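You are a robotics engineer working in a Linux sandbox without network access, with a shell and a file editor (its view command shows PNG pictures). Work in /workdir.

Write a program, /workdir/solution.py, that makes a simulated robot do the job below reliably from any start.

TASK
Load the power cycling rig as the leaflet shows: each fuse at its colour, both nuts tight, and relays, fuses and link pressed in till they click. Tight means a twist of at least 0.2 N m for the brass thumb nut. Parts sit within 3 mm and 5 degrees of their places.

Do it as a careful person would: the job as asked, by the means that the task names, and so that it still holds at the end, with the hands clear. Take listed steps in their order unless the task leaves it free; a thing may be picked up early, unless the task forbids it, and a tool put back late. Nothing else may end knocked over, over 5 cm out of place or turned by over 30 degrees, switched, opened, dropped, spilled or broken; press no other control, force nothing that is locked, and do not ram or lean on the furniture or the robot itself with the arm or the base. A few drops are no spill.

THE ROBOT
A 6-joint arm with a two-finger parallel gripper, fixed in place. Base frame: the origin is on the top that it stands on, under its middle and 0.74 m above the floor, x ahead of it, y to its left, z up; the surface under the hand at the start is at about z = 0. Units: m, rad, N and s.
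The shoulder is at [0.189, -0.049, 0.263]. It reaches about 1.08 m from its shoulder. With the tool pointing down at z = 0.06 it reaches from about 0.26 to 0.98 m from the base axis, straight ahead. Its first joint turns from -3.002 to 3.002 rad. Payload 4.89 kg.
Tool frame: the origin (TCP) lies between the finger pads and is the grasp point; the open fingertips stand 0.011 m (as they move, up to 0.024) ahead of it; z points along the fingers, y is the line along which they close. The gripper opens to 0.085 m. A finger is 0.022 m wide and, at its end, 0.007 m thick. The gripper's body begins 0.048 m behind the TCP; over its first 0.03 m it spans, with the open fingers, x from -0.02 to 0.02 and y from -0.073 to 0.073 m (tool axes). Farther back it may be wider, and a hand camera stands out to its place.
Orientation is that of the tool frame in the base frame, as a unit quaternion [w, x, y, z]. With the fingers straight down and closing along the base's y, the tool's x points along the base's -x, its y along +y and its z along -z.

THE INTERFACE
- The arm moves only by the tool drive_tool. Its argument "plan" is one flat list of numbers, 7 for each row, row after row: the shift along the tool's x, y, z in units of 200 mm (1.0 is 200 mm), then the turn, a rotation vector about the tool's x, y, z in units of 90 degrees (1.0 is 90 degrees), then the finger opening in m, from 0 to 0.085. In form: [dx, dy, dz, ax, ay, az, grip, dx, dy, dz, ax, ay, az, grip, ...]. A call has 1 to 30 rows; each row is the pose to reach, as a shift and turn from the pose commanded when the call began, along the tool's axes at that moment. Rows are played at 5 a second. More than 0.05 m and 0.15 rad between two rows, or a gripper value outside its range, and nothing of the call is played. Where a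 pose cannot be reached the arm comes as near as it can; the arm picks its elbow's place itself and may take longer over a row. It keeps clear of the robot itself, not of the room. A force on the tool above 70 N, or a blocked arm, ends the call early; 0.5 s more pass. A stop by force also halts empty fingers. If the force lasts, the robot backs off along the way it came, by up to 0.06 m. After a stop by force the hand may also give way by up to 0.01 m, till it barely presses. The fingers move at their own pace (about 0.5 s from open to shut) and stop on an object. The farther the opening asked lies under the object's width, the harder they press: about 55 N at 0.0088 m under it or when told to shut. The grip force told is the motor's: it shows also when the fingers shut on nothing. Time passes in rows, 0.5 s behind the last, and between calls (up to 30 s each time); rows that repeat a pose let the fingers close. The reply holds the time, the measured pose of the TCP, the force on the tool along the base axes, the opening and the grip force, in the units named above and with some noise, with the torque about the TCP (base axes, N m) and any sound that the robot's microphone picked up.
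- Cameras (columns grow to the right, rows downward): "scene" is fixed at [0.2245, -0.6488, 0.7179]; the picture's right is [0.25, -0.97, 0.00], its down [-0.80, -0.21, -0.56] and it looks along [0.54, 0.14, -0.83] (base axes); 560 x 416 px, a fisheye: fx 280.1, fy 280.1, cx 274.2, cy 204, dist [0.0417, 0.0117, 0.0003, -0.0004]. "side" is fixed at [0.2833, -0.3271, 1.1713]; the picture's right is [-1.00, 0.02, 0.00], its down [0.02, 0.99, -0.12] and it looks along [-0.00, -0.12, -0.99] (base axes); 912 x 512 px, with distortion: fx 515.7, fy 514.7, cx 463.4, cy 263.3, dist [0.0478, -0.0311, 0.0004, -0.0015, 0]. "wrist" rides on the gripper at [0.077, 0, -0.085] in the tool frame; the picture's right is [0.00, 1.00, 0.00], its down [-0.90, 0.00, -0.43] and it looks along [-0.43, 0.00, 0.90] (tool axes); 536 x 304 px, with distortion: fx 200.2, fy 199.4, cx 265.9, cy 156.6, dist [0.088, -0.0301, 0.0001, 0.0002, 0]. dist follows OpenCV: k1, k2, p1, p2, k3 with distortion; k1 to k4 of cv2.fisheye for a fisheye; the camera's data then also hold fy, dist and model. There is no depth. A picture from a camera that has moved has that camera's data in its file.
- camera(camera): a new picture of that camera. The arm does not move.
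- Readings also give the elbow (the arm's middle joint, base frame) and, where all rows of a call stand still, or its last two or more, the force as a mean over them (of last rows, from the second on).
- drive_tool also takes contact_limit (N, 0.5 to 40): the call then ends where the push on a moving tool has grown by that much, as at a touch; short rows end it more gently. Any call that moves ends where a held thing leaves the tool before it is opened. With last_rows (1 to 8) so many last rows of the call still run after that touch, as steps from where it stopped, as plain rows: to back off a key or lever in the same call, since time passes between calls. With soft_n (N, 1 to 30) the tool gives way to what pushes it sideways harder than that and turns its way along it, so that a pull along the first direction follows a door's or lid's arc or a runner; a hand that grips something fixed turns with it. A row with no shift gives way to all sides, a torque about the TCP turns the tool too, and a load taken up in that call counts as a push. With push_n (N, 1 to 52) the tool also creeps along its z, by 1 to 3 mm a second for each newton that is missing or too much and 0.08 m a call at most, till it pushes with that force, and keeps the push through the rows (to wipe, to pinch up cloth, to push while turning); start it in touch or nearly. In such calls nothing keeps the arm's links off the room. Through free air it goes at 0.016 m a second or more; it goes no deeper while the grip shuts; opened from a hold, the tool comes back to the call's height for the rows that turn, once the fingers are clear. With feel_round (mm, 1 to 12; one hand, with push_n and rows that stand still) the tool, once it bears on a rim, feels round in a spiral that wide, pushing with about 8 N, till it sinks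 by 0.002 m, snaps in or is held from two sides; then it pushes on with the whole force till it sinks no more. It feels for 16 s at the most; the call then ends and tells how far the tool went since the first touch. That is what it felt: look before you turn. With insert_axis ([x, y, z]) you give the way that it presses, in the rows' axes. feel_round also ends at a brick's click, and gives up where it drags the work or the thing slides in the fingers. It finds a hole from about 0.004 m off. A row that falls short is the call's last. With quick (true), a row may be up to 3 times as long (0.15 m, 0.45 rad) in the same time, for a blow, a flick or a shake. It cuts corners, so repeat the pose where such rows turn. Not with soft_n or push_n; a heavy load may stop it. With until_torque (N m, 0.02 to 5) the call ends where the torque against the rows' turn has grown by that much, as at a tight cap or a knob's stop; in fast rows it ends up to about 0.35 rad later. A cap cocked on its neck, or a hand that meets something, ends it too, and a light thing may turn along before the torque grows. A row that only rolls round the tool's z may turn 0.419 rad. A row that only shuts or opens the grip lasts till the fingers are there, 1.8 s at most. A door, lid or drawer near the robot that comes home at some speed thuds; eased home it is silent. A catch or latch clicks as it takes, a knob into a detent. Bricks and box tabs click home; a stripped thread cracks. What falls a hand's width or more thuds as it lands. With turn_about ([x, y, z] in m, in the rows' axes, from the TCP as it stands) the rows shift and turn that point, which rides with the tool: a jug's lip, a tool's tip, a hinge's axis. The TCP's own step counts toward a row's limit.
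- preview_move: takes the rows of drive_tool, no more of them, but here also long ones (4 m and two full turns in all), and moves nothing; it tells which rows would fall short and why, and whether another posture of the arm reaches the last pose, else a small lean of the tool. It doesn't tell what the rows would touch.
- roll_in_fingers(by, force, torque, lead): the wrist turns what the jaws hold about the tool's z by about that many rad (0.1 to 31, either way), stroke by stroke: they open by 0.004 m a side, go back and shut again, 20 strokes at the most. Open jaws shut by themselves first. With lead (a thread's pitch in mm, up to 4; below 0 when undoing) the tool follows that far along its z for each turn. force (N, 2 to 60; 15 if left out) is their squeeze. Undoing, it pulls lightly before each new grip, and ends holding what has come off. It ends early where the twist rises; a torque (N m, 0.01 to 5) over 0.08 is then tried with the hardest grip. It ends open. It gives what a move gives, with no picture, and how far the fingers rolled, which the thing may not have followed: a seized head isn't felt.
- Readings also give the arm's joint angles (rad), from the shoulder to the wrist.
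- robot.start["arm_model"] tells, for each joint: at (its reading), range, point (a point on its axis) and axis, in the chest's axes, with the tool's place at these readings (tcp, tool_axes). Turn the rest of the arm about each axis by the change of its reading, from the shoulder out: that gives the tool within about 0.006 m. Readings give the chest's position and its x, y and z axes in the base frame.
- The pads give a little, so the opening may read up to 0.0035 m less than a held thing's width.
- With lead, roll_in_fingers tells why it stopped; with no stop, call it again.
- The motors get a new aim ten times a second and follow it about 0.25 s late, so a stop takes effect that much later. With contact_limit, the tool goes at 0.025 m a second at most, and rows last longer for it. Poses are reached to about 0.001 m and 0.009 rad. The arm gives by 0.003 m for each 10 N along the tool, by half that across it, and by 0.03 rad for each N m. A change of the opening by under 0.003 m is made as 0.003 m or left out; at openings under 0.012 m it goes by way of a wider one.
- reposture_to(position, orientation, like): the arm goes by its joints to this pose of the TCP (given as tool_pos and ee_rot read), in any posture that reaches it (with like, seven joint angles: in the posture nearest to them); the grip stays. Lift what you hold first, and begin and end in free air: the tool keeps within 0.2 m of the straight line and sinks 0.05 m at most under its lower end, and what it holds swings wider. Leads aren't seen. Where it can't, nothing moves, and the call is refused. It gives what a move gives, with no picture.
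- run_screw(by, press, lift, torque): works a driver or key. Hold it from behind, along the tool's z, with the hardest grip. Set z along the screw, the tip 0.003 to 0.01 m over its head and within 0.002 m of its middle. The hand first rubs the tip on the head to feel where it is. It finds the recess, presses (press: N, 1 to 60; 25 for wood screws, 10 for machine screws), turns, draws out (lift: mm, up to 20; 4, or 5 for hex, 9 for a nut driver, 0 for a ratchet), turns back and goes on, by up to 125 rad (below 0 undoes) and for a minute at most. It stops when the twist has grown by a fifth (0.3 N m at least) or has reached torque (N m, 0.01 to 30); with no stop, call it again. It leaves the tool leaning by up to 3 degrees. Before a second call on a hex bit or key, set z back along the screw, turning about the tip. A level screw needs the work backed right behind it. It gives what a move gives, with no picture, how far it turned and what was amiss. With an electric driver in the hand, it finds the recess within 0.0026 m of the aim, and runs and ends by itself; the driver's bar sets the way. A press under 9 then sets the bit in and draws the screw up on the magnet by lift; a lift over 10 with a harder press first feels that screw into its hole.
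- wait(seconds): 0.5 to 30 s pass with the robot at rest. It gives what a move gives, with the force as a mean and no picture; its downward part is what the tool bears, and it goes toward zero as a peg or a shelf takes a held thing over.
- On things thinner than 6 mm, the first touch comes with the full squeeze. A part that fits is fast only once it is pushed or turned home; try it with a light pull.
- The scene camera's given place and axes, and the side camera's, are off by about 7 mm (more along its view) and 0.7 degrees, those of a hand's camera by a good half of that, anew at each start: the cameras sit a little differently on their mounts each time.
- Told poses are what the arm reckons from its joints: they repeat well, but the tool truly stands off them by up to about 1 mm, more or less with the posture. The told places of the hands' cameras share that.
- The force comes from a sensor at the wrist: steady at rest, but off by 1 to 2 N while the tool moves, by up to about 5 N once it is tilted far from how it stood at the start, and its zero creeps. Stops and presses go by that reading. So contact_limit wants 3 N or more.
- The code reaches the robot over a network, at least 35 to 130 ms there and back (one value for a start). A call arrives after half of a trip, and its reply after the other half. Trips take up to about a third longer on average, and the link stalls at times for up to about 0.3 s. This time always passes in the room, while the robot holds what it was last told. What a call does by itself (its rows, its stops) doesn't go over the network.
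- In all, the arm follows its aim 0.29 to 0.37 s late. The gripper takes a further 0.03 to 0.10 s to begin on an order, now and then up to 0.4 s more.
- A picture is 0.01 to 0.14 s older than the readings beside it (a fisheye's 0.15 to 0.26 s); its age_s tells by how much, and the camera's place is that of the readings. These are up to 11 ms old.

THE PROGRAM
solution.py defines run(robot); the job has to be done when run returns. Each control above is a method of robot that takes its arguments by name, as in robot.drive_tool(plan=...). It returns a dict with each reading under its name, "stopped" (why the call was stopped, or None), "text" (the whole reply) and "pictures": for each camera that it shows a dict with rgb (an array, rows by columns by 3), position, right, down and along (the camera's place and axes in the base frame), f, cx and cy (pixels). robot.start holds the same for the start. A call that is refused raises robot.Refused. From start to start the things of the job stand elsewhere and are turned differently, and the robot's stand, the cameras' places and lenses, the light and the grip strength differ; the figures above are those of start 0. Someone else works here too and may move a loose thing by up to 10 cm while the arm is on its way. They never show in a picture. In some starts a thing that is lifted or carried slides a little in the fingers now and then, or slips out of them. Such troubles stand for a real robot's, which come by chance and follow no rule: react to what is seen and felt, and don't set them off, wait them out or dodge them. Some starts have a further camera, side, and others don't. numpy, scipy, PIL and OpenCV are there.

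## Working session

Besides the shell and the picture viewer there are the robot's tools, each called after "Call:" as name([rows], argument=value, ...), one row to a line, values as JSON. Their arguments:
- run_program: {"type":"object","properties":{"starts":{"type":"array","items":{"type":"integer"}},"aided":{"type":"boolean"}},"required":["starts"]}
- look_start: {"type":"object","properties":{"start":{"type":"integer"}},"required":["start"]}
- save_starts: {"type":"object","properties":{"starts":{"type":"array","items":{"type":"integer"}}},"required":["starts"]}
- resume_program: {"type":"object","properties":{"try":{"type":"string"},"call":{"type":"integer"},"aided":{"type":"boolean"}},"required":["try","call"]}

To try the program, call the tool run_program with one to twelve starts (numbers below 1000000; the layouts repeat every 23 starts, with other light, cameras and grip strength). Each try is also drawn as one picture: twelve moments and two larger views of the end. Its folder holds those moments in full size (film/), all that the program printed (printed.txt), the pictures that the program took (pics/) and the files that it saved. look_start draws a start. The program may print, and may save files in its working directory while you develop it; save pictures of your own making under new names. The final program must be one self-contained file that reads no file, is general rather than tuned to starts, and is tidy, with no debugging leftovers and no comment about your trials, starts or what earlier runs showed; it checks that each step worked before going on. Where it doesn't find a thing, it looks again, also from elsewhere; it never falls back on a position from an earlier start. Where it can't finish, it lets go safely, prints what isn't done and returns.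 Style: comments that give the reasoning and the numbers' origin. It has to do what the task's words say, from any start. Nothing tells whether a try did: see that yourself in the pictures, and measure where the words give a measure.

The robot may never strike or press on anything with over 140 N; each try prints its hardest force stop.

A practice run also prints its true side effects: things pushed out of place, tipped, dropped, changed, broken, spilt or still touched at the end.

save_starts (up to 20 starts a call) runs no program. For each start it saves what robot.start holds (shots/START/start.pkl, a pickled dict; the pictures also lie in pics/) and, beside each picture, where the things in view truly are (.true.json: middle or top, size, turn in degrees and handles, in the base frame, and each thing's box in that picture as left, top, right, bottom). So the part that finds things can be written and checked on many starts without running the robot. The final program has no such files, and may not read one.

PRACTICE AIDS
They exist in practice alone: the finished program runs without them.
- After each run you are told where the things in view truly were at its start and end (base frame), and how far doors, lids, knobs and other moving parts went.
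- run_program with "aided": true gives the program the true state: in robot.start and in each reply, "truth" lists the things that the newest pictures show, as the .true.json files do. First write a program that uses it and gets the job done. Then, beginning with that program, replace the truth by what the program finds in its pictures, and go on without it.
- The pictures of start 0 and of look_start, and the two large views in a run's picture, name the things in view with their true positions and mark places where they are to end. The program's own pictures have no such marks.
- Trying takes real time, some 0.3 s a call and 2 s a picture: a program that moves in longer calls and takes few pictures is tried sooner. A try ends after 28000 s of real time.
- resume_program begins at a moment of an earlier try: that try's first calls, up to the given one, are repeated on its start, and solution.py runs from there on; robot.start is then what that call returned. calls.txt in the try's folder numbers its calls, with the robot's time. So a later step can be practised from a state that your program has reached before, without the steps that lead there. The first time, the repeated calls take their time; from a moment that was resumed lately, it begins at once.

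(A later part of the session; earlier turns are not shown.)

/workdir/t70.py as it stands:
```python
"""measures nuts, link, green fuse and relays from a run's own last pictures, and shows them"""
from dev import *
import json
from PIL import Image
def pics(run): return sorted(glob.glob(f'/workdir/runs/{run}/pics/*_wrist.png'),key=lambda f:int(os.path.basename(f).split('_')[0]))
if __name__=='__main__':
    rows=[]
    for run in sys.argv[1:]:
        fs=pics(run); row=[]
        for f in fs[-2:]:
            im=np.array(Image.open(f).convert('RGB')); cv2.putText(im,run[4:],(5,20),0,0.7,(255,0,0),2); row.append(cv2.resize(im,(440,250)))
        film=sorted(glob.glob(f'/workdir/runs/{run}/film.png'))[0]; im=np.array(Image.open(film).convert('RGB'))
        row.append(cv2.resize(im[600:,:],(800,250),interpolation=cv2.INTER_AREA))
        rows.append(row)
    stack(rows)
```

Call:
run_program(starts=[161,164,165,167,169,172,174,177,179,181,183,185])

```text
start 161: the program ran to its end; ended at 1467 s after 912 calls; force stops 0; side effects: none; picture: runs/043_start161/film.png
truly, at the start (base frame, m): test module middle [0.255, -0.777, 0.015], turned -100.0 degrees; heat sink middle [0.269, -0.682, 0.019], turned 45.0 degrees; test module middle [0.317, -0.624, 0.015], turned 83.0 degrees; heat sink middle [0.308, -0.762, 0.019], turned 80.0 degrees; test module middle [0.451, -0.59, 0.013], turned 46.0 degrees; heat sink middle [0.45, -0.727, 0.017], turned 171.0 degrees; test module middle [0.365, -0.757, 0.015], turned 109.0 degrees; heat sink middle [0.444, -0.642, 0.018], turned -174.0 degrees; clamp bar middle [0.364, -0.44, 0.021], turned 90.0 degrees; plug-in relay middle [0.295, -0.276, 0.016], turned -165.0 degrees; orange fuse middle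 [0.38, -0.107, 0.013], turned 176.0 degrees; plug-in relay middle [0.267, -0.187, 0.016], turned -45.0 degrees; yellow fuse middle [0.429, -0.245, 0.013], turned -54.0 degrees; plug-in relay middle [0.278, -0.147, 0.016], turned -82.0 degrees; red fuse middle [0.367, -0.05, 0.01], turned -161.0 degrees; plug-in relay middle [0.316, -0.08, 0.016], turned -141.0 degrees
truly, at the end (base frame, m): test module middle [0.2, -0.355, 0.043], turned -90.0 degrees; heat sink middle [0.199, -0.411, 0.061], turned 90.0 degrees; test module middle [0.199, -0.523, 0.043], turned 90.0 degrees; heat sink middle [0.199, -0.356, 0.061], turned 90.0 degrees; test module middle [0.199, -0.411, 0.043], turned -90.0 degrees; heat sink middle [0.199, -0.523, 0.061], turned 90.0 degrees; test module middle [0.199, -0.468, 0.043], turned 89.0 degrees; heat sink middle [0.199, -0.468, 0.061], turned -90.0 degrees; clamp bar middle [0.199, -0.44, 0.077], turned 90.0 degrees; plug-in relay middle [0.251, -0.467, 0.05], turned -91.0 degrees; orange fuse middle [0.295, -0.524, 0.05], turned -91.0 degrees; plug-in relay middle [0.251, -0.523, 0.05], turned -90.0 degrees; yellow fuse middle [0.295, -0.468, 0.05], turned -91.0 degrees; plug-in relay middle [0.252, -0.355, 0.05], turned -90.0 degrees; red fuse middle [0.296, -0.411, 0.05], turned -91.0 degrees; plug-in relay middle [0.252, -0.411, 0.05], turned -90.0 degrees
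The rig is loaded.

start 164: the program ran to its end; ended at 1725 s after 1060 calls; force stops 0; side effects: none; picture: runs/043_start164/film.png
truly, at the start (base frame, m): test module middle [0.503, -0.778, 0.012], turned -165.0 degrees; heat sink middle [0.284, -0.797, 0.019], turned -72.0 degrees; test module middle [0.314, -0.7, 0.015], turned -74.0 degrees; heat sink middle [0.4, -0.838, 0.019], turned -105.0 degrees; test module middle [0.332, -0.806, 0.015], turned -88.0 degrees; heat sink middle [0.313, -0.869, 0.019], turned 51.0 degrees; test module middle [0.474, -0.545, 0.015], turned 33.0 degrees; heat sink middle [0.437, -0.774, 0.019], turned 70.0 degrees; clamp bar middle [0.414, -0.49, 0.021], turned 90.0 degrees; plug-in relay middle [0.351, -0.302, 0.016], turned 37.0 degrees; orange fuse middle [0.475, -0.223, 0.013], turned 113.0 degrees; plug-in relay middle [0.411, -0.278, 0.016], turned 114.0 degrees; yellow fuse middle [0.452, -0.312, 0.026], turned 90.0 degrees; plug-in relay middle [0.363, -0.228, 0.016], turned -35.0 degrees; red fuse middle [0.484, -0.176, 0.013], turned -35.0 degrees; plug-in relay middle [0.422, -0.139, 0.016], turned 32.0 degrees
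truly, at the end (base frame, m): test module middle [0.249, -0.406, 0.043], turned -91.0 degrees; heat sink middle [0.249, -0.518, 0.061], turned -90.0 degrees; test module middle [0.249, -0.574, 0.043], turned -90.0 degrees; heat sink middle [0.25, -0.406, 0.061], turned 90.0 degrees; test module middle [0.249, -0.462, 0.043], turned -90.0 degrees; heat sink middle [0.25, -0.462, 0.061], turned -90.0 degrees; test module middle [0.249, -0.518, 0.043], turned -90.0 degrees; heat sink middle [0.25, -0.574, 0.061], turned -90.0 degrees; clamp bar middle [0.249, -0.489, 0.076], turned -90.0 degrees; plug-in relay middle [0.301, -0.406, 0.05], turned -89.0 degrees; orange fuse middle [0.346, -0.574, 0.05], turned -91.0 degrees; plug-in relay middle [0.302, -0.574, 0.05], turned -90.0 degrees; yellow fuse middle [0.345, -0.518, 0.05], turned 90.0 degrees; plug-in relay middle [0.301, -0.518, 0.05], turned -90.0 degrees; red fuse middle [0.345, -0.462, 0.05], turned -89.0 degrees; plug-in relay middle [0.301, -0.462, 0.05], turned -90.0 degrees
Setback: there is no part in the fingers.
Setback: channel 2's relay doesn't go in.
The rig is loaded.

start 165: the program ran to its end; ended at 1515 s after 916 calls; force stops 0; side effects: none; picture: runs/043_start165/film.png
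truly, at the start (base frame, m): test module middle [0.333, -0.672, 0.015], turned 171.0 degrees; heat sink middle [0.468, -0.541, 0.019], turned 147.0 degrees; test module middle [0.429, -0.698, 0.015], turned -4.0 degrees; heat sink middle [0.476, -0.434, 0.019], turned 19.0 degrees; test module middle [0.296, -0.75, 0.015], turned 148.0 degrees; heat sink middle [0.324, -0.602, 0.019], turned 172.0 degrees; test module middle [0.487, -0.727, 0.015], turned 103.0 degrees; heat sink middle [0.411, -0.566, 0.019], turned 96.0 degrees; clamp bar middle [0.414, -0.39, 0.021], turned 90.0 degrees; plug-in relay middle [0.327, -0.196, 0.016], turned -107.0 degrees; orange fuse middle [0.501, -0.072, 0.009], turned 28.0 degrees; plug-in relay middle [0.362, -0.15, 0.016], turned -79.0 degrees; yellow fuse middle [0.418, -0.192, 0.013], turned 27.0 degrees; plug-in relay middle [0.365, -0.084, 0.016], turned 110.0 degrees; red fuse middle [0.452, -0.041, 0.026], turned 90.0 degrees; plug-in relay middle [0.311, -0.018, 0.016], turned 95.0 degrees
truly, at the end (base frame, m): test module middle [0.249, -0.362, 0.043], turned -90.0 degrees; heat sink middle [0.249, -0.418, 0.061], turned 90.0 degrees; test module middle [0.249, -0.474, 0.043], turned -91.0 degrees; heat sink middle [0.249, -0.305, 0.061], turned 90.0 degrees; test module middle [0.249, -0.306, 0.043], turned 90.0 degrees; heat sink middle [0.249, -0.473, 0.06], turned -90.0 degrees; test module middle [0.249, -0.418, 0.043], turned 89.0 degrees; heat sink middle [0.249, -0.362, 0.061], turned 90.0 degrees; clamp bar middle [0.248, -0.39, 0.076], turned -90.0 degrees; plug-in relay middle [0.301, -0.362, 0.05], turned -90.0 degrees; orange fuse middle [0.345, -0.473, 0.05], turned -90.0 degrees; plug-in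 relay middle [0.301, -0.305, 0.05], turned -90.0 degrees; yellow fuse middle [0.345, -0.418, 0.05], turned -91.0 degrees; plug-in relay middle [0.301, -0.417, 0.05], turned -90.0 degrees; red fuse middle [0.345, -0.362, 0.05], turned -90.0 degrees; plug-in relay middle [0.301, -0.474, 0.05], turned -90.0 degrees
The rig is loaded.

start 167: the program ran to its end; ended at 1649 s after 1020 calls; force stops 0; side effects: none; picture: runs/043_start167/film.png
truly, at the start (base frame, m): test module middle [0.476, -0.751, 0.015], turned -104.0 degrees; heat sink middle [0.385, -0.768, 0.019], turned 81.0 degrees; test module middle [0.312, -0.793, 0.015], turned -101.0 degrees; heat sink middle [0.32, -0.737, 0.019], turned 35.0 degrees; test module middle [0.38, -0.889, 0.015], turned 62.0 degrees; heat sink middle [0.323, -0.896, 0.019], turned 93.0 degrees; test module middle [0.463, -0.924, 0.014], turned 33.0 degrees; heat sink middle [0.484, -0.671, 0.019], turned 4.0 degrees; clamp bar middle [0.414, -0.54, 0.021], turned 90.0 degrees; plug-in relay middle [0.333, -0.337, 0.016], turned 39.0 degrees; orange fuse middle [0.452, -0.248, 0.026], turned 90.0 degrees; plug-in relay middle [0.381, -0.274, 0.016], turned -104.0 degrees; yellow fuse middle [0.422, -0.365, 0.013], turned -8.0 degrees; plug-in relay middle [0.342, -0.251, 0.016], turned -135.0 degrees; red fuse middle [0.434, -0.148, 0.008], turned -155.0 degrees; plug-in relay middle [0.371, -0.195, 0.016], turned 172.0 degrees
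truly, at the end (base frame, m): test module middle [0.249, -0.567, 0.043], turned 90.0 degrees; heat sink middle [0.249, -0.624, 0.061], turned 90.0 degrees; test module middle [0.248, -0.623, 0.043], turned -90.0 degrees; heat sink middle [0.249, -0.568, 0.061], turned -90.0 degrees; test module middle [0.249, -0.512, 0.043], turned -91.0 degrees; heat sink middle [0.249, -0.512, 0.061], turned 90.0 degrees; test module middle [0.249, -0.456, 0.043], turned -90.0 degrees; heat sink middle [0.25, -0.456, 0.06], turned 90.0 degrees; clamp bar middle [0.249, -0.54, 0.077], turned 90.0 degrees; plug-in relay middle [0.301, -0.624, 0.05], turned -91.0 degrees; orange fuse middle [0.345, -0.624, 0.05], turned 90.0 degrees; plug-in relay middle [0.301, -0.568, 0.05], turned -89.0 degrees; yellow fuse middle [0.345, -0.568, 0.05], turned -90.0 degrees; plug-in relay middle [0.302, -0.456, 0.05], turned -91.0 degrees; red fuse middle [0.345, -0.513, 0.05], turned -91.0 degrees; plug-in relay middle [0.301, -0.512, 0.05], turned -91.0 degrees
The rig is loaded.

start 169: the program ran to its end; ended at 1783 s after 1119 calls; force stops 0; side effects: none; picture: runs/043_start169/film.png
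truly, at the start (base frame, m): test module middle [0.453, -0.576, 0.012], turned 6.0 degrees; heat sink middle [0.329, -0.729, 0.019], turned 84.0 degrees; test module middle [0.256, -0.691, 0.015], turned -144.0 degrees; heat sink middle [0.396, -0.654, 0.019], turned 143.0 degrees; test module middle [0.418, -0.753, 0.015], turned -37.0 degrees; heat sink middle [0.237, -0.624, 0.019], turned 156.0 degrees; test module middle [0.429, -0.819, 0.015], turned -15.0 degrees; heat sink middle [0.318, -0.816, 0.019], turned 138.0 degrees; clamp bar middle [0.364, -0.44, 0.021], turned 90.0 degrees; plug-in relay middle [0.345, -0.262, 0.026], turned 90.0 degrees; orange fuse middle [0.402, -0.148, 0.026], turned 90.0 degrees; plug-in relay middle [0.299, -0.236, 0.016], turned 150.0 degrees; yellow fuse middle [0.432, -0.263, 0.013], turned -160.0 degrees; plug-in relay middle [0.287, -0.118, 0.016], turned -32.0 degrees; red fuse middle [0.435, -0.036, 0.005], turned -3.0 degrees; plug-in relay middle [0.318, -0.088, 0.016], turned -55.0 degrees
truly, at the end (base frame, m): test module middle [0.199, -0.524, 0.043], turned 90.0 degrees; heat sink middle [0.199, -0.467, 0.061], turned 90.0 degrees; test module middle [0.2, -0.468, 0.043], turned 90.0 degrees; heat sink middle [0.199, -0.412, 0.06], turned -90.0 degrees; test module middle [0.2, -0.412, 0.043], turned 90.0 degrees; heat sink middle [0.199, -0.523, 0.061], turned 90.0 degrees; test module middle [0.2, -0.356, 0.042], turned 90.0 degrees; heat sink middle [0.2, -0.356, 0.06], turned -90.0 degrees; clamp bar middle [0.2, -0.439, 0.076], turned 90.0 degrees; plug-in relay middle [0.251, -0.523, 0.05], turned 90.0 degrees; orange fuse middle [0.295, -0.524, 0.05], turned 90.0 degrees; plug-in relay middle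 [0.252, -0.468, 0.05], turned 90.0 degrees; yellow fuse middle [0.296, -0.468, 0.05], turned -91.0 degrees; plug-in relay middle [0.252, -0.355, 0.05], turned -90.0 degrees; red fuse middle [0.296, -0.412, 0.05], turned -90.0 degrees; plug-in relay middle [0.252, -0.411, 0.05], turned -91.0 degrees
Setback: moving the relay about doesn't help.
The rig is loaded.

start 172: the program ran to its end; ended at 1677 s after 1041 calls; force stops 0; side effects: none; picture: runs/043_start172/film.png
truly, at the start (base frame, m): test module middle [0.429, -0.731, 0.015], turned 127.0 degrees; heat sink middle [0.256, -0.693, 0.019], turned 4.0 degrees; test module middle [0.377, -0.716, 0.015], turned 100.0 degrees; heat sink middle [0.264, -0.763, 0.019], turned 55.0 degrees; test module middle [0.402, -0.782, 0.015], turned -180.0 degrees; heat sink middle [0.332, -0.782, 0.019], turned -180.0 degrees; test module middle [0.237, -0.858, 0.015], turned 119.0 degrees; heat sink middle [0.297, -0.829, 0.019], turned 85.0 degrees; clamp bar middle [0.364, -0.49, 0.021], turned 90.0 degrees; plug-in relay middle [0.309, -0.309, 0.016], turned 25.0 degrees; orange fuse middle [0.447, -0.203, 0.008], turned 90.0 degrees; plug-in relay middle [0.375, -0.253, 0.016], turned 1.0 degrees; yellow fuse middle [0.409, -0.352, 0.013], turned 106.0 degrees; plug-in relay middle [0.29, -0.207, 0.016], turned -8.0 degrees; red fuse middle [0.404, -0.099, 0.009], turned 55.0 degrees; plug-in relay middle [0.348, -0.11, 0.016], turned 93.0 degrees
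truly, at the end (base frame, m): test module middle [0.199, -0.518, 0.043], turned 90.0 degrees; heat sink middle [0.199, -0.518, 0.061], turned -90.0 degrees; test module middle [0.199, -0.462, 0.043], turned 90.0 degrees; heat sink middle [0.199, -0.461, 0.061], turned -90.0 degrees; test module middle [0.198, -0.573, 0.043], turned 90.0 degrees; heat sink middle [0.199, -0.406, 0.061], turned 90.0 degrees; test module middle [0.199, -0.406, 0.043], turned 90.0 degrees; heat sink middle [0.199, -0.574, 0.061], turned 90.0 degrees; clamp bar middle [0.198, -0.489, 0.077], turned 90.0 degrees; plug-in relay middle [0.251, -0.518, 0.05], turned -89.0 degrees; orange fuse middle [0.295, -0.574, 0.05], turned -90.0 degrees; plug-in relay middle [0.251, -0.461, 0.05], turned -89.0 degrees; yellow fuse middle [0.295, -0.517, 0.05], turned -91.0 degrees; plug-in relay middle [0.251, -0.573, 0.05], turned -91.0 degrees; red fuse middle [0.295, -0.461, 0.05], turned -90.0 degrees; plug-in relay middle [0.251, -0.405, 0.05], turned 90.0 degrees
Setback: channel 4's relay doesn't go in.
Setback: the relay isn't where it was.
The rig is loaded.

start 174: the program ran to its end; ended at 1369 s after 843 calls; force stops 0; side effects: none; picture: runs/043_start174/film.png
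truly, at the start (base frame, m): test module middle [0.43, -0.57, 0.015], turned -81.0 degrees; heat sink middle [0.415, -0.763, 0.019], turned -37.0 degrees; test module middle [0.475, -0.677, 0.015], turned -158.0 degrees; heat sink middle [0.503, -0.768, 0.019], turned -162.0 degrees; test module middle [0.571, -0.767, 0.015], turned 123.0 degrees; heat sink middle [0.414, -0.705, 0.019], turned 24.0 degrees; test module middle [0.407, -0.647, 0.015], turned 59.0 degrees; heat sink middle [0.559, -0.628, 0.019], turned 159.0 degrees; clamp bar middle [0.514, -0.39, 0.021], turned 90.0 degrees; plug-in relay middle [0.458, -0.209, 0.016], turned 35.0 degrees; orange fuse middle [0.586, -0.068, 0.012], turned -154.0 degrees; plug-in relay middle [0.483, -0.129, 0.016], turned 94.0 degrees; yellow fuse middle [0.579, -0.19, 0.013], turned 117.0 degrees; plug-in relay middle [0.451, -0.084, 0.016], turned 72.0 degrees; red fuse middle [0.591, -0.016, 0.013], turned 90.0 degrees; plug-in relay middle [0.516, -0.06, 0.016], turned -22.0 degrees
truly, at the end (base frame, m): test module middle [0.349, -0.473, 0.043], turned -90.0 degrees; heat sink middle [0.349, -0.306, 0.06], turned 90.0 degrees; test module middle [0.348, -0.362, 0.043], turned -90.0 degrees; heat sink middle [0.348, -0.361, 0.06], turned 90.0 degrees; test module middle [0.348, -0.305, 0.043], turned 90.0 degrees; heat sink middle [0.349, -0.418, 0.06], turned 90.0 degrees; test module middle [0.349, -0.417, 0.043], turned 90.0 degrees; heat sink middle [0.349, -0.474, 0.06], turned -90.0 degrees; clamp bar middle [0.349, -0.39, 0.076], turned -90.0 degrees; plug-in relay middle [0.401, -0.362, 0.05], turned -91.0 degrees; orange fuse middle [0.444, -0.474, 0.05], turned -90.0 degrees; plug-in relay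 middle [0.401, -0.306, 0.05], turned -91.0 degrees; yellow fuse middle [0.444, -0.418, 0.05], turned -90.0 degrees; plug-in relay middle [0.4, -0.474, 0.05], turned -90.0 degrees; red fuse middle [0.445, -0.362, 0.051], turned -90.0 degrees; plug-in relay middle [0.4, -0.418, 0.05], turned -90.0 degrees
The rig is loaded.

start 177: the program ran to its end; ended at 1440 s after 901 calls; force stops 0; side effects: none; picture: runs/043_start177/film.png
truly, at the start (base frame, m): test module middle [0.376, -0.832, 0.011], turned -3.0 degrees; heat sink middle [0.279, -0.651, 0.019], turned -101.0 degrees; test module middle [0.422, -0.734, 0.015], turned -127.0 degrees; heat sink middle [0.45, -0.816, 0.016], turned -179.0 degrees; test module middle [0.286, -0.809, 0.015], turned -94.0 degrees; heat sink middle [0.341, -0.763, 0.019], turned -44.0 degrees; test module middle [0.41, -0.641, 0.015], turned -135.0 degrees; heat sink middle [0.268, -0.758, 0.019], turned 1.0 degrees; clamp bar middle [0.364, -0.44, 0.021], turned 90.0 degrees; plug-in relay middle [0.367, -0.243, 0.016], turned -138.0 degrees; orange fuse middle [0.388, -0.113, 0.021], turned 2.0 degrees; plug-in relay middle [0.314, -0.224, 0.016], turned -7.0 degrees; yellow fuse middle [0.439, -0.277, 0.013], turned -69.0 degrees; plug-in relay middle [0.303, -0.147, 0.016], turned 9.0 degrees; red fuse middle [0.448, -0.101, 0.01], turned -143.0 degrees; plug-in relay middle [0.318, -0.073, 0.016], turned -138.0 degrees
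truly, at the end (base frame, m): test module middle [0.199, -0.356, 0.043], turned 90.0 degrees; heat sink middle [0.199, -0.412, 0.061], turned -91.0 degrees; test module middle [0.199, -0.524, 0.043], turned 90.0 degrees; heat sink middle [0.199, -0.356, 0.06], turned -90.0 degrees; test module middle [0.199, -0.468, 0.043], turned -90.0 degrees; heat sink middle [0.198, -0.524, 0.061], turned -90.0 degrees; test module middle [0.199, -0.412, 0.043], turned -90.0 degrees; heat sink middle [0.199, -0.468, 0.061], turned 90.0 degrees; clamp bar middle [0.199, -0.44, 0.077], turned 90.0 degrees; plug-in relay middle [0.251, -0.411, 0.05], turned -90.0 degrees; orange fuse middle [0.295, -0.523, 0.05], turned 90.0 degrees; plug-in relay middle [0.251, -0.523, 0.05], turned -90.0 degrees; yellow fuse middle [0.295, -0.468, 0.05], turned -91.0 degrees; plug-in relay middle [0.251, -0.468, 0.05], turned -90.0 degrees; red fuse middle [0.295, -0.412, 0.05], turned -91.0 degrees; plug-in relay middle [0.251, -0.356, 0.05], turned -91.0 degrees
The rig is loaded.

start 179: the program ran to its end; ended at 1552 s after 1006 calls; force stops 0; side effects: none; picture: runs/043_start179/film.png
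truly, at the start (base frame, m): test module middle [0.264, -0.787, 0.015], turned 65.0 degrees; heat sink middle [0.357, -0.811, 0.019], turned -74.0 degrees; test module middle [0.448, -0.79, 0.012], turned 94.0 degrees; heat sink middle [0.304, -0.711, 0.019], turned 65.0 degrees; test module middle [0.28, -0.644, 0.015], turned 89.0 degrees; heat sink middle [0.421, -0.48, 0.019], turned 158.0 degrees; test module middle [0.418, -0.74, 0.015], turned -17.0 degrees; heat sink middle [0.417, -0.601, 0.019], turned -124.0 degrees; clamp bar middle [0.364, -0.44, 0.021], turned 90.0 degrees; plug-in relay middle [0.345, -0.262, 0.026], turned 90.0 degrees; orange fuse middle [0.452, -0.18, 0.009], turned -42.0 degrees; plug-in relay middle [0.295, -0.226, 0.016], turned -98.0 degrees; yellow fuse middle [0.425, -0.273, 0.013], turned -86.0 degrees; plug-in relay middle [0.276, -0.138, 0.016], turned -2.0 degrees; red fuse middle [0.426, -0.12, 0.013], turned -103.0 degrees; plug-in relay middle [0.334, -0.048, 0.008], turned 89.0 degrees
truly, at the end (base frame, m): test module middle [0.199, -0.468, 0.043], turned -90.0 degrees; heat sink middle [0.199, -0.412, 0.061], turned -90.0 degrees; test module middle [0.199, -0.356, 0.043], turned -90.0 degrees; heat sink middle [0.199, -0.524, 0.061], turned 90.0 degrees; test module middle [0.199, -0.412, 0.043], turned 90.0 degrees; heat sink middle [0.199, -0.356, 0.06], turned 90.0 degrees; test module middle [0.199, -0.524, 0.043], turned -90.0 degrees; heat sink middle [0.199, -0.468, 0.061], turned -90.0 degrees; clamp bar middle [0.199, -0.44, 0.077], turned 90.0 degrees; plug-in relay middle [0.251, -0.523, 0.05], turned 90.0 degrees; orange fuse middle [0.295, -0.524, 0.05], turned -90.0 degrees; plug-in relay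 middle [0.251, -0.356, 0.05], turned -90.0 degrees; yellow fuse middle [0.295, -0.468, 0.05], turned -90.0 degrees; plug-in relay middle [0.251, -0.467, 0.05], turned -90.0 degrees; red fuse middle [0.295, -0.412, 0.05], turned -90.0 degrees; plug-in relay middle [0.251, -0.411, 0.05], turned -91.0 degrees
Setback: there is no part in the fingers.
Setback: there is no part in the fingers.
The rig is loaded.

start 181: the program ran to its end; ended at 1646 s after 1136 calls; force stops 1, the hardest at 70 N; side effects: none; picture: runs/043_start181/film.png
truly, at the start (base frame, m): test module middle [0.4, -0.919, 0.015], turned -88.0 degrees; heat sink middle [0.257, -0.805, 0.019], turned -12.0 degrees; test module middle [0.425, -0.783, 0.015], turned 91.0 degrees; heat sink middle [0.291, -0.907, 0.019], turned -179.0 degrees; test module middle [0.433, -0.603, 0.015], turned 142.0 degrees; heat sink middle [0.358, -0.726, 0.019], turned 38.0 degrees; test module middle [0.234, -0.858, 0.015], turned -146.0 degrees; heat sink middle [0.239, -0.751, 0.019], turned -175.0 degrees; clamp bar middle [0.364, -0.54, 0.021], turned 90.0 degrees; plug-in relay middle [0.284, -0.36, 0.016], turned -1.0 degrees; orange fuse middle [0.448, -0.258, 0.01], turned -12.0 degrees; plug-in relay middle [0.371, -0.3, 0.016], turned -5.0 degrees; yellow fuse middle [0.374, -0.35, 0.013], turned -78.0 degrees; plug-in relay middle [0.278, -0.285, 0.016], turned 162.0 degrees; red fuse middle [0.385, -0.143, 0.008], turned 67.0 degrees; plug-in relay middle [0.304, -0.198, 0.016], turned 172.0 degrees
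truly, at the end (base frame, m): test module middle [0.2, -0.455, 0.043], turned 89.0 degrees; heat sink middle [0.199, -0.567, 0.06], turned 89.0 degrees; test module middle [0.199, -0.567, 0.043], turned 90.0 degrees; heat sink middle [0.2, -0.455, 0.061], turned -90.0 degrees; test module middle [0.199, -0.623, 0.043], turned -90.0 degrees; heat sink middle [0.2, -0.511, 0.061], turned 89.0 degrees; test module middle [0.2, -0.511, 0.043], turned -90.0 degrees; heat sink middle [0.199, -0.623, 0.06], turned -90.0 degrees; clamp bar middle [0.199, -0.539, 0.076], turned 89.0 degrees; plug-in relay middle [0.251, -0.624, 0.05], turned -91.0 degrees; orange fuse middle [0.295, -0.624, 0.05], turned -91.0 degrees; plug-in relay middle [0.252, -0.455, 0.05], turned -90.0 degrees; yellow fuse middle [0.296, -0.568, 0.05], turned -91.0 degrees; plug-in relay middle [0.252, -0.567, 0.05], turned -91.0 degrees; red fuse middle [0.296, -0.511, 0.05], turned -90.0 degrees; plug-in relay middle [0.252, -0.512, 0.05], turned -90.0 degrees
Setback: there is no part in the fingers.
Setback: there is no part in the fingers.
Setback: there is no part in the fingers.
The rig is loaded.

start 183: the program ran to its end; ended at 1626 s after 992 calls; force stops 0; side effects: none; picture: runs/043_start183/film.png
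truly, at the start (base frame, m): test module middle [0.452, -0.718, 0.015], turned 180.0 degrees; heat sink middle [0.506, -0.775, 0.015], turned 94.0 degrees; test module middle [0.288, -0.731, 0.015], turned -107.0 degrees; heat sink middle [0.305, -0.9, 0.019], turned 173.0 degrees; test module middle [0.498, -0.873, 0.013], turned 126.0 degrees; heat sink middle [0.328, -0.836, 0.019], turned -118.0 degrees; test module middle [0.396, -0.874, 0.015], turned -131.0 degrees; heat sink middle [0.448, -0.775, 0.019], turned 102.0 degrees; clamp bar middle [0.414, -0.54, 0.021], turned 90.0 degrees; plug-in relay middle [0.369, -0.363, 0.016], turned 175.0 degrees; orange fuse middle [0.474, -0.271, 0.013], turned 75.0 degrees; plug-in relay middle [0.368, -0.321, 0.016], turned 100.0 degrees; yellow fuse middle [0.469, -0.404, 0.013], turned -124.0 degrees; plug-in relay middle [0.344, -0.233, 0.016], turned -13.0 degrees; red fuse middle [0.476, -0.17, 0.013], turned 79.0 degrees; plug-in relay middle [0.315, -0.164, 0.016], turned -108.0 degrees
truly, at the end (base frame, m): test module middle [0.249, -0.568, 0.043], turned -91.0 degrees; heat sink middle [0.249, -0.456, 0.061], turned -90.0 degrees; test module middle [0.249, -0.624, 0.043], turned 90.0 degrees; heat sink middle [0.249, -0.512, 0.061], turned -90.0 degrees; test module middle [0.249, -0.456, 0.043], turned 90.0 degrees; heat sink middle [0.249, -0.568, 0.061], turned -90.0 degrees; test module middle [0.249, -0.512, 0.043], turned -90.0 degrees; heat sink middle [0.248, -0.624, 0.061], turned 90.0 degrees; clamp bar middle [0.249, -0.54, 0.076], turned 90.0 degrees; plug-in relay middle [0.301, -0.512, 0.05], turned -91.0 degrees; orange fuse middle [0.345, -0.624, 0.051], turned -91.0 degrees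; plug-in relay middle [0.301, -0.568, 0.05], turned -89.0 degrees; yellow fuse middle [0.345, -0.568, 0.05], turned -90.0 degrees; plug-in relay middle [0.301, -0.624, 0.05], turned -89.0 degrees; red fuse middle [0.345, -0.512, 0.05], turned -91.0 degrees; plug-in relay middle [0.301, -0.456, 0.05], turned -91.0 degrees
Setback: there is no part in the fingers.
The rig is loaded.

start 185: the program ran to its end; ended at 1714 s after 1048 calls; force stops 1, the hardest at 70 N; side effects: none; picture: runs/043_start185/film.png
truly, at the start (base frame, m): test module middle [0.505, -0.794, 0.015], turned -105.0 degrees; heat sink middle [0.538, -0.563, 0.019], turned 1.0 degrees; test module middle [0.377, -0.85, 0.015], turned -107.0 degrees; heat sink middle [0.524, -0.706, 0.019], turned -141.0 degrees; test module middle [0.358, -0.929, 0.013], turned -69.0 degrees; heat sink middle [0.456, -0.899, 0.019], turned -73.0 degrees; test module middle [0.339, -0.718, 0.015], turned -53.0 degrees; heat sink middle [0.537, -0.871, 0.019], turned -175.0 degrees; clamp bar middle [0.464, -0.54, 0.021], turned 90.0 degrees; plug-in relay middle [0.376, -0.361, 0.016], turned 179.0 degrees; orange fuse middle [0.525, -0.211, 0.012], turned 128.0 degrees; plug-in relay middle [0.447, -0.334, 0.016], turned -104.0 degrees; yellow fuse middle [0.55, -0.373, 0.01], turned 63.0 degrees; plug-in relay middle [0.472, -0.249, 0.016], turned 166.0 degrees; red fuse middle [0.502, -0.15, 0.01], turned 157.0 degrees; plug-in relay middle [0.408, -0.188, 0.016], turned 157.0 degrees
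truly, at the end (base frame, m): test module middle [0.298, -0.623, 0.043], turned -91.0 degrees; heat sink middle [0.298, -0.568, 0.061], turned 90.0 degrees; test module middle [0.299, -0.511, 0.043], turned -90.0 degrees; heat sink middle [0.297, -0.623, 0.061], turned -90.0 degrees; test module middle [0.298, -0.455, 0.043], turned 90.0 degrees; heat sink middle [0.298, -0.512, 0.061], turned 89.0 degrees; test module middle [0.298, -0.567, 0.043], turned 90.0 degrees; heat sink middle [0.298, -0.456, 0.06], turned -90.0 degrees; clamp bar middle [0.297, -0.54, 0.076], turned -90.0 degrees; plug-in relay middle [0.35, -0.624, 0.05], turned -90.0 degrees; orange fuse middle [0.394, -0.624, 0.05], turned -91.0 degrees; plug-in relay middle [0.351, -0.455, 0.05], turned -90.0 degrees; yellow fuse middle [0.394, -0.568, 0.05], turned -91.0 degrees; plug-in relay middle [0.35, -0.512, 0.05], turned -90.0 degrees; red fuse middle [0.394, -0.512, 0.05], turned -89.0 degrees; plug-in relay middle [0.35, -0.567, 0.05], turned -91.0 degrees
Setback: there is no part in the fingers.
Setback: there is no part in the fingers.
The rig is loaded.
```

```bash
cd /workdir; cmp solution.py cand_043.py && cmp solution.py runs/043_start185/solution.py && echo same; cp solution.py good_043.py; export OMP_NUM_THREADS=1 OPENBLAS_NUM_THREADS=1; python3 t70.py 043_start161 043_start164 043_start165 043_start167 043_start169 043_start172 && cp v/a.png v/a1.png; python3 t70.py 043_start174 043_start177 043_start179 043_start181 043_start183 043_start185 && cp v/a.png v/a2.png
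```

```text
same
```

View /workdir/v/a1.png

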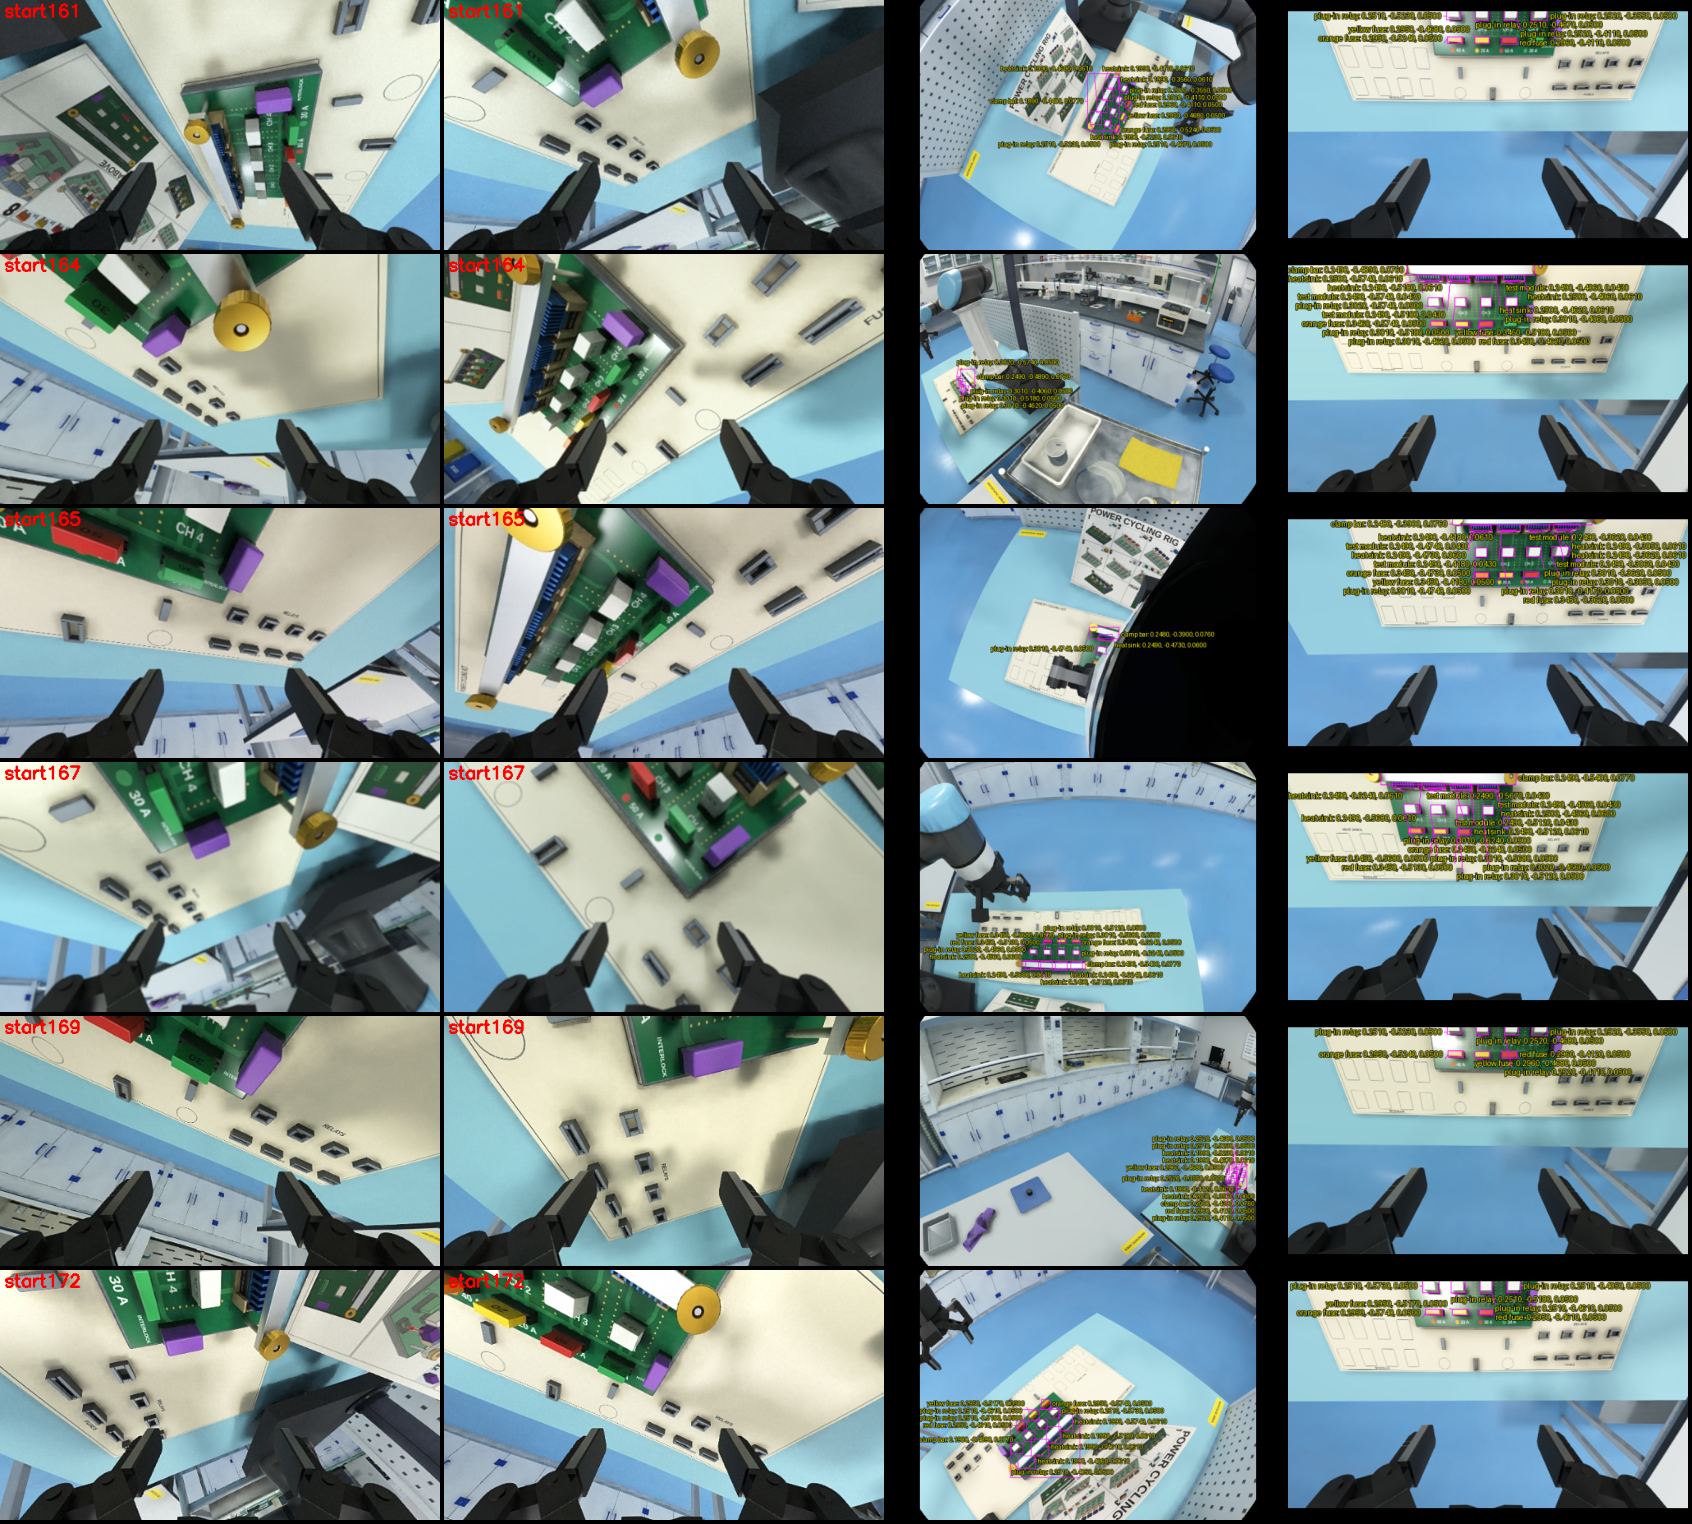

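View /workdir/v/a2.png

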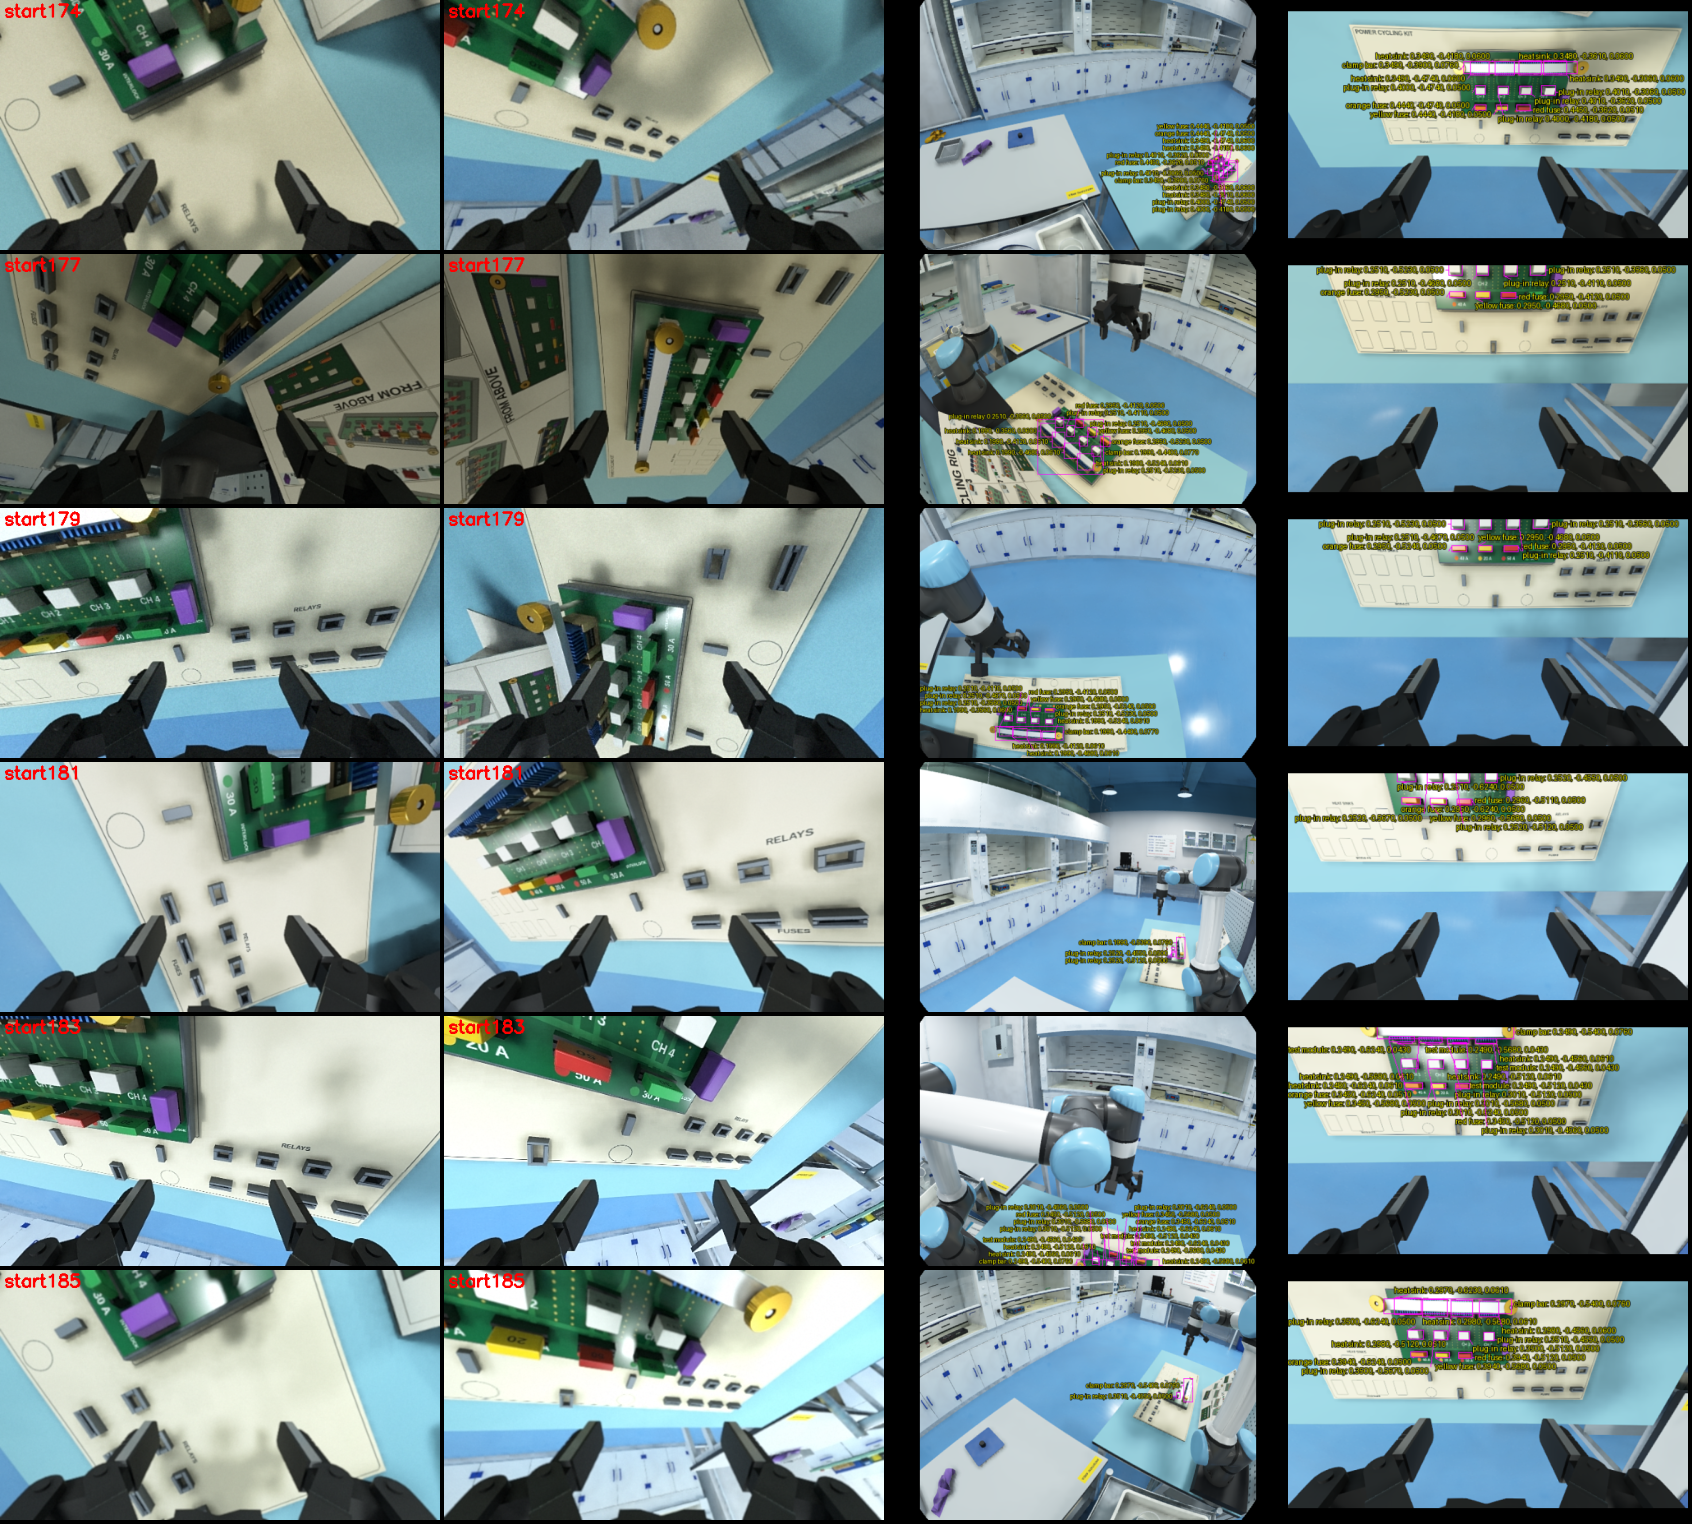

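```bash
cd /workdir && cmp solution.py good_043.py && echo identical && python3 -m py_compile solution.py && echo compiles && wc -l solution.py && grep -nE "open\(|pickle|truth|imwrite|imread|np\.load|np\.save|\.json" solution.py; ls -dt */ | head -20
```

```text
identical
compiles
1998 solution.py
__pycache__/
runs/
src_043/
v/
src_034/
src/
shots/
src_033/
src_028/
src_024/
src_023/
src_022/
src_v1/
pics/
start0/
```

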